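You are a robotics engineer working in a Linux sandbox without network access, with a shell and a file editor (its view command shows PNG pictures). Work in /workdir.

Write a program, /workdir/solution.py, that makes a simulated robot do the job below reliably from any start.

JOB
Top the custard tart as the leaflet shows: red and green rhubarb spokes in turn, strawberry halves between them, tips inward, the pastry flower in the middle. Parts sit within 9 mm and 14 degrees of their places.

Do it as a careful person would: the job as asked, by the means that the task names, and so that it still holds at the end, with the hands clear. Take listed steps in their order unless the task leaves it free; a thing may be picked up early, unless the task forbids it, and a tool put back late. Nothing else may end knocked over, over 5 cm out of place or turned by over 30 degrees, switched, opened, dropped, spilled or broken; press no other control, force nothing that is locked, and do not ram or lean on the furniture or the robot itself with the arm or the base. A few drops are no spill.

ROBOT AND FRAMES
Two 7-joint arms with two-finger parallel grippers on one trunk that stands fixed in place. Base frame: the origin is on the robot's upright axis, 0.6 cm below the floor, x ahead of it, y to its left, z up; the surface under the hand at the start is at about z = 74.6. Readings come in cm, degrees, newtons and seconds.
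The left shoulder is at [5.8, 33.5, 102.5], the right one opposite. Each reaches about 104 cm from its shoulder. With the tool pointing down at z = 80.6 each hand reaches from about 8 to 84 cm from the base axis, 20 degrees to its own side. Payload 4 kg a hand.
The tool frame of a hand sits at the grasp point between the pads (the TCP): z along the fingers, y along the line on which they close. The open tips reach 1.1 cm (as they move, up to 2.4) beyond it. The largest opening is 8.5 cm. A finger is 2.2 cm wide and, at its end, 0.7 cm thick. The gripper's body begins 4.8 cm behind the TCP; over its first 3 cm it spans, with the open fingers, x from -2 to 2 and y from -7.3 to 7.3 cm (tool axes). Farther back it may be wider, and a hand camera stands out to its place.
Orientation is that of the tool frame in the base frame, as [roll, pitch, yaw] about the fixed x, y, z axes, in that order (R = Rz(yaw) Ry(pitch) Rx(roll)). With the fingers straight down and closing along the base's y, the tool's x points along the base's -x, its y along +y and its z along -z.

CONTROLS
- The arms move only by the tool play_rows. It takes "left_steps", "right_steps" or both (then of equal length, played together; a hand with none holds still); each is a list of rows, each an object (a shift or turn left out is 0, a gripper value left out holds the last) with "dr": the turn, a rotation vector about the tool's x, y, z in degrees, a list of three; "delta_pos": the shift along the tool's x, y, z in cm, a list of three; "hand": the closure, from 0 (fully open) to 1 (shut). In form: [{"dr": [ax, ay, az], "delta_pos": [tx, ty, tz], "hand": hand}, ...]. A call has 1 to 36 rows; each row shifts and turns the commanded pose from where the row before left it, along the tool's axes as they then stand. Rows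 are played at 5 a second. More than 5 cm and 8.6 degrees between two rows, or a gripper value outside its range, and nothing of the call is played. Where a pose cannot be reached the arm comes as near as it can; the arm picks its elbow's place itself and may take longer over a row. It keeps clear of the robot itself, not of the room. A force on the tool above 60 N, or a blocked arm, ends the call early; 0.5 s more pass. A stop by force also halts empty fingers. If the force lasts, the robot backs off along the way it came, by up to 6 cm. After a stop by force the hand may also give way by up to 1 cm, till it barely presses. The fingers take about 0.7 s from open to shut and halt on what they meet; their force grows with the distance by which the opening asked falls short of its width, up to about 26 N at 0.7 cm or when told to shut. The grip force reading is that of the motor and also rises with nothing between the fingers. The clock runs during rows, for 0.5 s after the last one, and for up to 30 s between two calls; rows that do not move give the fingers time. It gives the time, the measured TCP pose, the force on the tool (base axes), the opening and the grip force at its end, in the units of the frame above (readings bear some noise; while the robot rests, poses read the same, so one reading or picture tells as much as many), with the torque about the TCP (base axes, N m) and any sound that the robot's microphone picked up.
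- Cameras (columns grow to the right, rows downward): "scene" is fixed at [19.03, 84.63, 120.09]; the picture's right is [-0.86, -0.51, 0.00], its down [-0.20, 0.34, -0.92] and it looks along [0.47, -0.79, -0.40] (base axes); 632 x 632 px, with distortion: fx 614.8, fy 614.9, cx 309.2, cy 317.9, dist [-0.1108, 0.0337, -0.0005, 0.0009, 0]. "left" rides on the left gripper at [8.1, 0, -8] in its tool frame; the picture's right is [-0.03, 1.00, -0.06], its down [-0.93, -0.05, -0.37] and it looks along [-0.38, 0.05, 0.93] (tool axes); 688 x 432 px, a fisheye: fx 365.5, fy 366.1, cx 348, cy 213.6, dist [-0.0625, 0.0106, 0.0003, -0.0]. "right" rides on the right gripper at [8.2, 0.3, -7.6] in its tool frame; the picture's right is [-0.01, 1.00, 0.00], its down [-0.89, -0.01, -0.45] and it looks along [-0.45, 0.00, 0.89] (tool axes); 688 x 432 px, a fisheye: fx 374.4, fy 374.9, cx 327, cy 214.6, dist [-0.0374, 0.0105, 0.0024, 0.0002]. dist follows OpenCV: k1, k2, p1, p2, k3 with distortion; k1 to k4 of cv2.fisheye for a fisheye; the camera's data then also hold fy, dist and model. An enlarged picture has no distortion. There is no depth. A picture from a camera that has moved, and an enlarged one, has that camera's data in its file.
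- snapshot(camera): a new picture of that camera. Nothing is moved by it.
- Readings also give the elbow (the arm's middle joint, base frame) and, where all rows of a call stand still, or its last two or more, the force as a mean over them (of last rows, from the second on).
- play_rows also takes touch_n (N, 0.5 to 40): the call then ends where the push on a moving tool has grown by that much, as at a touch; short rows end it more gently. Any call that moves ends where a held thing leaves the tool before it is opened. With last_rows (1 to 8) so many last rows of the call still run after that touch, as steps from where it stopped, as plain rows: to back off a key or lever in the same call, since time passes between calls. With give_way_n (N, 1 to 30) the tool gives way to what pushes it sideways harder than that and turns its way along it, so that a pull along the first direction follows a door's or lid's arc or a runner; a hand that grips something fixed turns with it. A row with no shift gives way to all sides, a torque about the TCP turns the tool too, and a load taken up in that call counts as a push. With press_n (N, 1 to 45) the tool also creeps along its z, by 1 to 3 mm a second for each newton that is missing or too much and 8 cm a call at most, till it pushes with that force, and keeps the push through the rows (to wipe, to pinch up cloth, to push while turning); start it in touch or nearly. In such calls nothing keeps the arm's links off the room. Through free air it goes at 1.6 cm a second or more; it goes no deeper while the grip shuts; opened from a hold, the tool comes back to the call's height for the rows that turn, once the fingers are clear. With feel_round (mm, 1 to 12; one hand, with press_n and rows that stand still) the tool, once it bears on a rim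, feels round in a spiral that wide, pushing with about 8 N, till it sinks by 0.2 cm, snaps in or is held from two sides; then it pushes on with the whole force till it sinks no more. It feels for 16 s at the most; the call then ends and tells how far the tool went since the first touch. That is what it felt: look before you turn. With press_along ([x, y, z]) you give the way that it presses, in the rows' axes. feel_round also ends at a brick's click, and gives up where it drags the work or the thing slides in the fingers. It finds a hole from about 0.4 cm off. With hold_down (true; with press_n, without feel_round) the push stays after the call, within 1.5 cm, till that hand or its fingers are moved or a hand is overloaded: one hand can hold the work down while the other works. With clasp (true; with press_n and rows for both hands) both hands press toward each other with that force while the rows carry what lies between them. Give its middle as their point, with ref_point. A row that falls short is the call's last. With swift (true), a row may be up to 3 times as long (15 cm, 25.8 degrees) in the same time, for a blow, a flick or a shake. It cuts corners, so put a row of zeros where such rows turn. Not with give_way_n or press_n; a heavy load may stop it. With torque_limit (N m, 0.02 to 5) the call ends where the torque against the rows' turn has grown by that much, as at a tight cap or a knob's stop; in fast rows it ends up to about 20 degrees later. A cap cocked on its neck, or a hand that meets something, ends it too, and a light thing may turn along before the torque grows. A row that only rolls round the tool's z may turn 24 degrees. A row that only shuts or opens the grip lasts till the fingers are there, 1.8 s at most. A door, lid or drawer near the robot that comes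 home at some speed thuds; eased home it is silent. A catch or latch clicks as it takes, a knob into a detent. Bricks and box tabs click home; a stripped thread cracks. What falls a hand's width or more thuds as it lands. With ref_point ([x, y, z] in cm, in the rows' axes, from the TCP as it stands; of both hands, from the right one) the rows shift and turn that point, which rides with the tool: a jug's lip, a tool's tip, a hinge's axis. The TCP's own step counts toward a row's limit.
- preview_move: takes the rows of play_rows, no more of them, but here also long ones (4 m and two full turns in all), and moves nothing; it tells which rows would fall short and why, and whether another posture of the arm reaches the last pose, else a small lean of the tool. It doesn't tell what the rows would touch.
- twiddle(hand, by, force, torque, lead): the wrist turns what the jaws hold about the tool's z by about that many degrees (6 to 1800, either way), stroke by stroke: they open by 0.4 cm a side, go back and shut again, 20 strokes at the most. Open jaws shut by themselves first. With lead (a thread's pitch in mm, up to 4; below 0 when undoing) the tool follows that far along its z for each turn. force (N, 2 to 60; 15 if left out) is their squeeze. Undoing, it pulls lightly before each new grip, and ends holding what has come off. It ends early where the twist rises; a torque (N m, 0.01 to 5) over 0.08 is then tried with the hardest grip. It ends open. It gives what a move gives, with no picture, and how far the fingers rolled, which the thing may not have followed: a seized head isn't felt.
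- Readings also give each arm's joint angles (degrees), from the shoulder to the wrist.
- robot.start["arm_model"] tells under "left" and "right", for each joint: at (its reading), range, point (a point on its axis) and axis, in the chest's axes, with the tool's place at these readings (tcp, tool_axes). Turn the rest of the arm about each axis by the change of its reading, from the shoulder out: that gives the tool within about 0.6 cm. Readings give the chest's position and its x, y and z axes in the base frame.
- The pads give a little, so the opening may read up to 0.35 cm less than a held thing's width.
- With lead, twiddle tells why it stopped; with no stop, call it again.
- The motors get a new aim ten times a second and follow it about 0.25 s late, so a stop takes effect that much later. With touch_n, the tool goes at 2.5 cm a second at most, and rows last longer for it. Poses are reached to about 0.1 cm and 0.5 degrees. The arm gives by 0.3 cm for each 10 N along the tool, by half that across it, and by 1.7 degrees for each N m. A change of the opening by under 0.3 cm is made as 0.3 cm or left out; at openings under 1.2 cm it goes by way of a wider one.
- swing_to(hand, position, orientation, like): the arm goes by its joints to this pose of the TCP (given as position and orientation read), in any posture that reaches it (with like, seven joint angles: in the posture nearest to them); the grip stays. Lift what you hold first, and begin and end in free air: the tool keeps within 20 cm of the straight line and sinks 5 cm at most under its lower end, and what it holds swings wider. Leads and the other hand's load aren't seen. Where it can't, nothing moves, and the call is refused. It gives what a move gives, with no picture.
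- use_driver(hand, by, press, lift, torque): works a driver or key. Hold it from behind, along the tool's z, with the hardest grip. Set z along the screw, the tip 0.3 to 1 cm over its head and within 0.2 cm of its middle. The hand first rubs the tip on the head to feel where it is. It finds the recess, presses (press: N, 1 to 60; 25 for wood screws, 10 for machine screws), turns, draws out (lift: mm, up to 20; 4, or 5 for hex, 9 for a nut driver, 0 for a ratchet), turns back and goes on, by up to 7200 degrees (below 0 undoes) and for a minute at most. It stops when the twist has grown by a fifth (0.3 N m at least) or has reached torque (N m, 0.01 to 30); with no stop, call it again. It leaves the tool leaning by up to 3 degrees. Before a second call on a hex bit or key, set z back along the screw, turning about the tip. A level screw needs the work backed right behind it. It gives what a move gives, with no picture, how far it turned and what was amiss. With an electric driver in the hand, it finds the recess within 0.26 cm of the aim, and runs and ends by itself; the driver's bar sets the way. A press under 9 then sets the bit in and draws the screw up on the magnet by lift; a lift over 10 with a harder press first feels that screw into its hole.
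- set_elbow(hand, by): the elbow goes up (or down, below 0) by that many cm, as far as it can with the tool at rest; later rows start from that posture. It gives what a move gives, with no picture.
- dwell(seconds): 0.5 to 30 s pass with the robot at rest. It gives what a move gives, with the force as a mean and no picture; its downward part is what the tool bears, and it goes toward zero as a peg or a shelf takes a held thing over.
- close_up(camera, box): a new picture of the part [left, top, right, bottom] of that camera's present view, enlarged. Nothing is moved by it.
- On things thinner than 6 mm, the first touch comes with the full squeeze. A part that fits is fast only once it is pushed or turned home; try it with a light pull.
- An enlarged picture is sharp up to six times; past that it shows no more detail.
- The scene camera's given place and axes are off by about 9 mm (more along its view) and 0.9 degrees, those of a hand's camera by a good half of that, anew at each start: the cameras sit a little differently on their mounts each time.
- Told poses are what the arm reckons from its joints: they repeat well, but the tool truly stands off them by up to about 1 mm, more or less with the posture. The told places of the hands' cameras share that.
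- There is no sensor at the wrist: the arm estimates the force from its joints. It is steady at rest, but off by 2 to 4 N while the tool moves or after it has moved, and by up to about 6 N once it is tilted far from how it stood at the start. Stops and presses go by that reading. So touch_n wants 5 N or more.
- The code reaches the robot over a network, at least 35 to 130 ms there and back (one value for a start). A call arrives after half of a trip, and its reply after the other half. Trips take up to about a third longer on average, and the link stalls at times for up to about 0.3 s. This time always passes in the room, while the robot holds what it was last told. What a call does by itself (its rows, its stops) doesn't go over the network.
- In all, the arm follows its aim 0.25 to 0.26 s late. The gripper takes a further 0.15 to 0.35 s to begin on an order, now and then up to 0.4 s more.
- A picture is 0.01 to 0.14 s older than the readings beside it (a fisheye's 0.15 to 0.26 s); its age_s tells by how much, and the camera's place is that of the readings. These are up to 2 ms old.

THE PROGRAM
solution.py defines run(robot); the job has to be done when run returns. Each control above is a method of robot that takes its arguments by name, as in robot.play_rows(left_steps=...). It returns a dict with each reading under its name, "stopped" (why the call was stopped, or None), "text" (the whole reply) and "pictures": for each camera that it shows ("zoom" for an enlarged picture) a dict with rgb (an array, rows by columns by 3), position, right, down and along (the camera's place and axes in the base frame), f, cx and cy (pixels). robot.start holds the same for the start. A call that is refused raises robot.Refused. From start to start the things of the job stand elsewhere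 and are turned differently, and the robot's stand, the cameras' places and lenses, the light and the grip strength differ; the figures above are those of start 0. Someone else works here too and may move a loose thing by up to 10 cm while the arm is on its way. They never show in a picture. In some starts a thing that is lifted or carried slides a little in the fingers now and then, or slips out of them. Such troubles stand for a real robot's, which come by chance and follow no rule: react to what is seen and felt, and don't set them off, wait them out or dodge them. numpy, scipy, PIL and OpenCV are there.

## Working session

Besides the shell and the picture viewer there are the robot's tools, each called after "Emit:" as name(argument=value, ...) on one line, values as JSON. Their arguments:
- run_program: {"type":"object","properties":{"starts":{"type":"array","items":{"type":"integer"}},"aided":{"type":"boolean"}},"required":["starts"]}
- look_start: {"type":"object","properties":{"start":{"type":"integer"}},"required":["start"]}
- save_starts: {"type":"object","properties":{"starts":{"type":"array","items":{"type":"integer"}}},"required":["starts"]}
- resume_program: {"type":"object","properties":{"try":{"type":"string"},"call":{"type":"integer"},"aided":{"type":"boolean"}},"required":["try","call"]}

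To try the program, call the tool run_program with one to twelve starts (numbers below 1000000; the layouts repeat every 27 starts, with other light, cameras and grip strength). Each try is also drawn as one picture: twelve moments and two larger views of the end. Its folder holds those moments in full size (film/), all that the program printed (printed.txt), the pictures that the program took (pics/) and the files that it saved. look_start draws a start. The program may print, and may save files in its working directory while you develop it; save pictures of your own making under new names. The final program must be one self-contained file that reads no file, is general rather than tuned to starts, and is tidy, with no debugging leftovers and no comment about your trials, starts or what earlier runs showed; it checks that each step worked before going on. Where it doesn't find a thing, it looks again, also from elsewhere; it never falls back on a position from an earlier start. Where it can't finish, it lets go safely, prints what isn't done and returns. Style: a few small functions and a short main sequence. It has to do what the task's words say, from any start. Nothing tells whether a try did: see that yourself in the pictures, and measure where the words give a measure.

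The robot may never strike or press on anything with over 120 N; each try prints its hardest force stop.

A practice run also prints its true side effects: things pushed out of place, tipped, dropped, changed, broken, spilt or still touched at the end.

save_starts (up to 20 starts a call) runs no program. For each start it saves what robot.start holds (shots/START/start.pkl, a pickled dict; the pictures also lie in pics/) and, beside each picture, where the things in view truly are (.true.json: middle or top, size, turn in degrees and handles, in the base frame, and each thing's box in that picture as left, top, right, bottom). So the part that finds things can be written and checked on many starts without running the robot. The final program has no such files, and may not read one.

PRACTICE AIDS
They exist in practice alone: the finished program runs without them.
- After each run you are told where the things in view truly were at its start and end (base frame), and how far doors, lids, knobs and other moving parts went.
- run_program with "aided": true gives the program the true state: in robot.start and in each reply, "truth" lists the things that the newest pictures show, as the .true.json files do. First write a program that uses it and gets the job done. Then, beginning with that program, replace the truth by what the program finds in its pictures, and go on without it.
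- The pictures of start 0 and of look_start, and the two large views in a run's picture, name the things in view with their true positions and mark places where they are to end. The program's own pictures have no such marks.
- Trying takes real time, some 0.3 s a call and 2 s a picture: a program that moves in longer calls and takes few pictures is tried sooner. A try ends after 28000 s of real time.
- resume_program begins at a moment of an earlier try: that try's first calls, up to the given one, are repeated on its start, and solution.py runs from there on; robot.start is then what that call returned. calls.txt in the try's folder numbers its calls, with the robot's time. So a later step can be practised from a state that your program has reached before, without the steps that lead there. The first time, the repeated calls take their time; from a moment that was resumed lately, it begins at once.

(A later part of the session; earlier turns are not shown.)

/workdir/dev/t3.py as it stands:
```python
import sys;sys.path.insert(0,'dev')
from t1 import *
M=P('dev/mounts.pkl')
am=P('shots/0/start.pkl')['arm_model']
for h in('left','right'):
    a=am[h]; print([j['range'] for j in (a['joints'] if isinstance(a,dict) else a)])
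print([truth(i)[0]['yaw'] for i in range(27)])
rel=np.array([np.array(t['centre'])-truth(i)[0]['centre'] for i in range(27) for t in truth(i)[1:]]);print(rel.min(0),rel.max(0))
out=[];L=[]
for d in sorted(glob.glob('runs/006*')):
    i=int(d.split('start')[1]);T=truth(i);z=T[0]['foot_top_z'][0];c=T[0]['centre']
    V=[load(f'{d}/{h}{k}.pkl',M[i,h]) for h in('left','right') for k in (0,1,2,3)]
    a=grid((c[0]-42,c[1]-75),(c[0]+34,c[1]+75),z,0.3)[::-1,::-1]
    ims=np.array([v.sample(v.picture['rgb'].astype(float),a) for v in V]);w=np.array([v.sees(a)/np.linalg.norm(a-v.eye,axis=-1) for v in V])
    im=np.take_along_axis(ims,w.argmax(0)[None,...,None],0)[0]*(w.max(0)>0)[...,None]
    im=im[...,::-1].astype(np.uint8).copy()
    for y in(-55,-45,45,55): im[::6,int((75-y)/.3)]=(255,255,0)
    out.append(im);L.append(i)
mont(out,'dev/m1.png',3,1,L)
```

View /workdir/dev/m1.png

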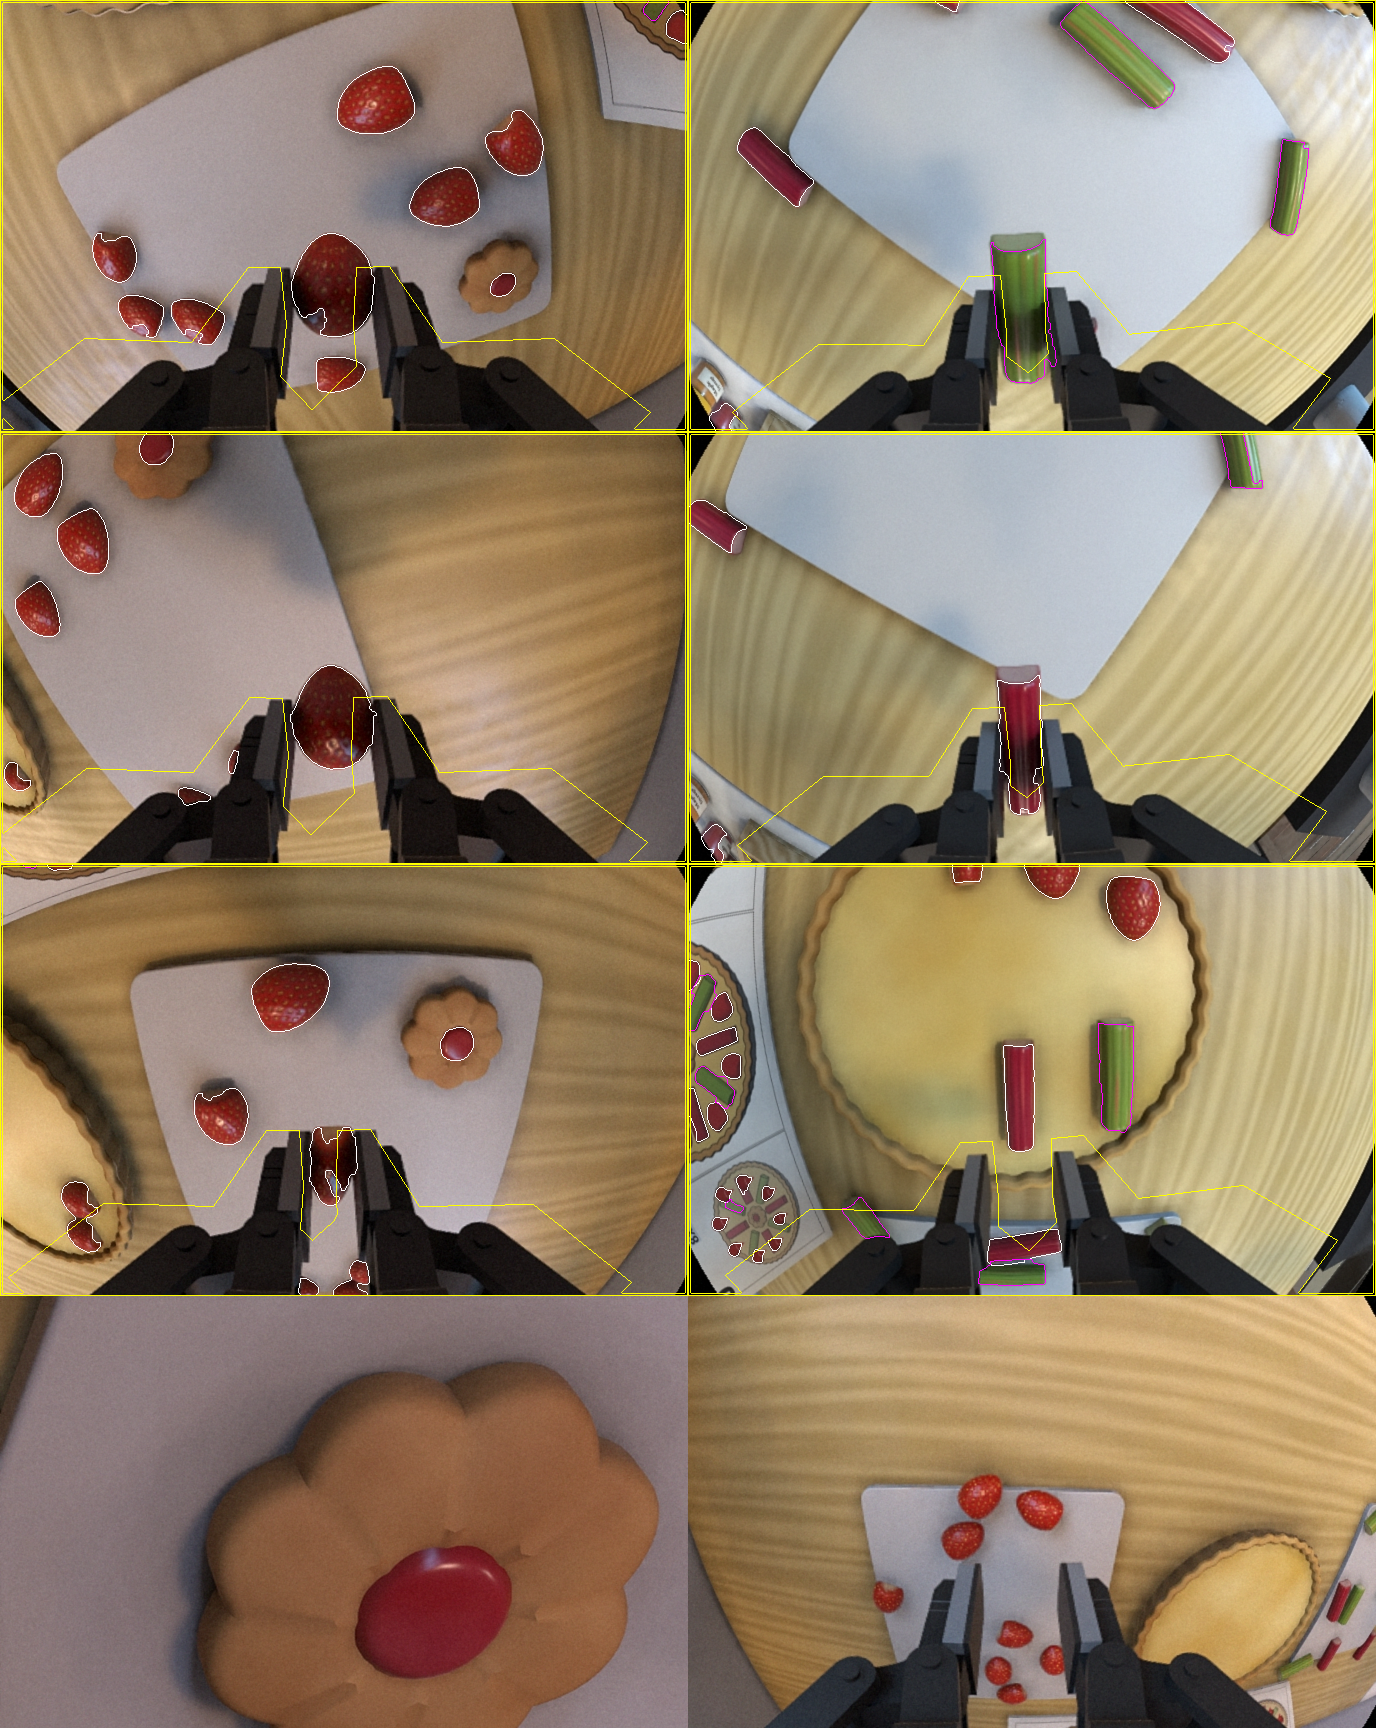

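```bash
cd /workdir && export OMP_NUM_THREADS=1 && sed -i "s/^    a=am\[h\].*/    print(am[h].get('range'))/" dev/t3.py && python dev/t3.py
```

```text
[[-175.0, 175.0], [-126.0, 126.0], [-175.0, 175.0], [2.0, 145.0], [-175.0, 175.0], [-117.0, 117.0], [-175.0, 175.0]]
[[-175.0, 175.0], [-126.0, 126.0], [-175.0, 175.0], [2.0, 145.0], [-175.0, 175.0], [-117.0, 117.0], [-175.0, 175.0]]
[-106.0, -86.0, -92.0, -102.0, -76.0, -71.0, -95.0, -179.0, -102.0, -82.0, -77.0, -87.0, -62.0, -65.0, -93.0, -65.0, -96.0, -104.0, -88.0, -88.0, -73.0, -95.0, -84.0, -70.0, -88.0, -104.0, -90.0]
[-17.7 -37.1  -0.7] [20.6 39.   0.3]
```

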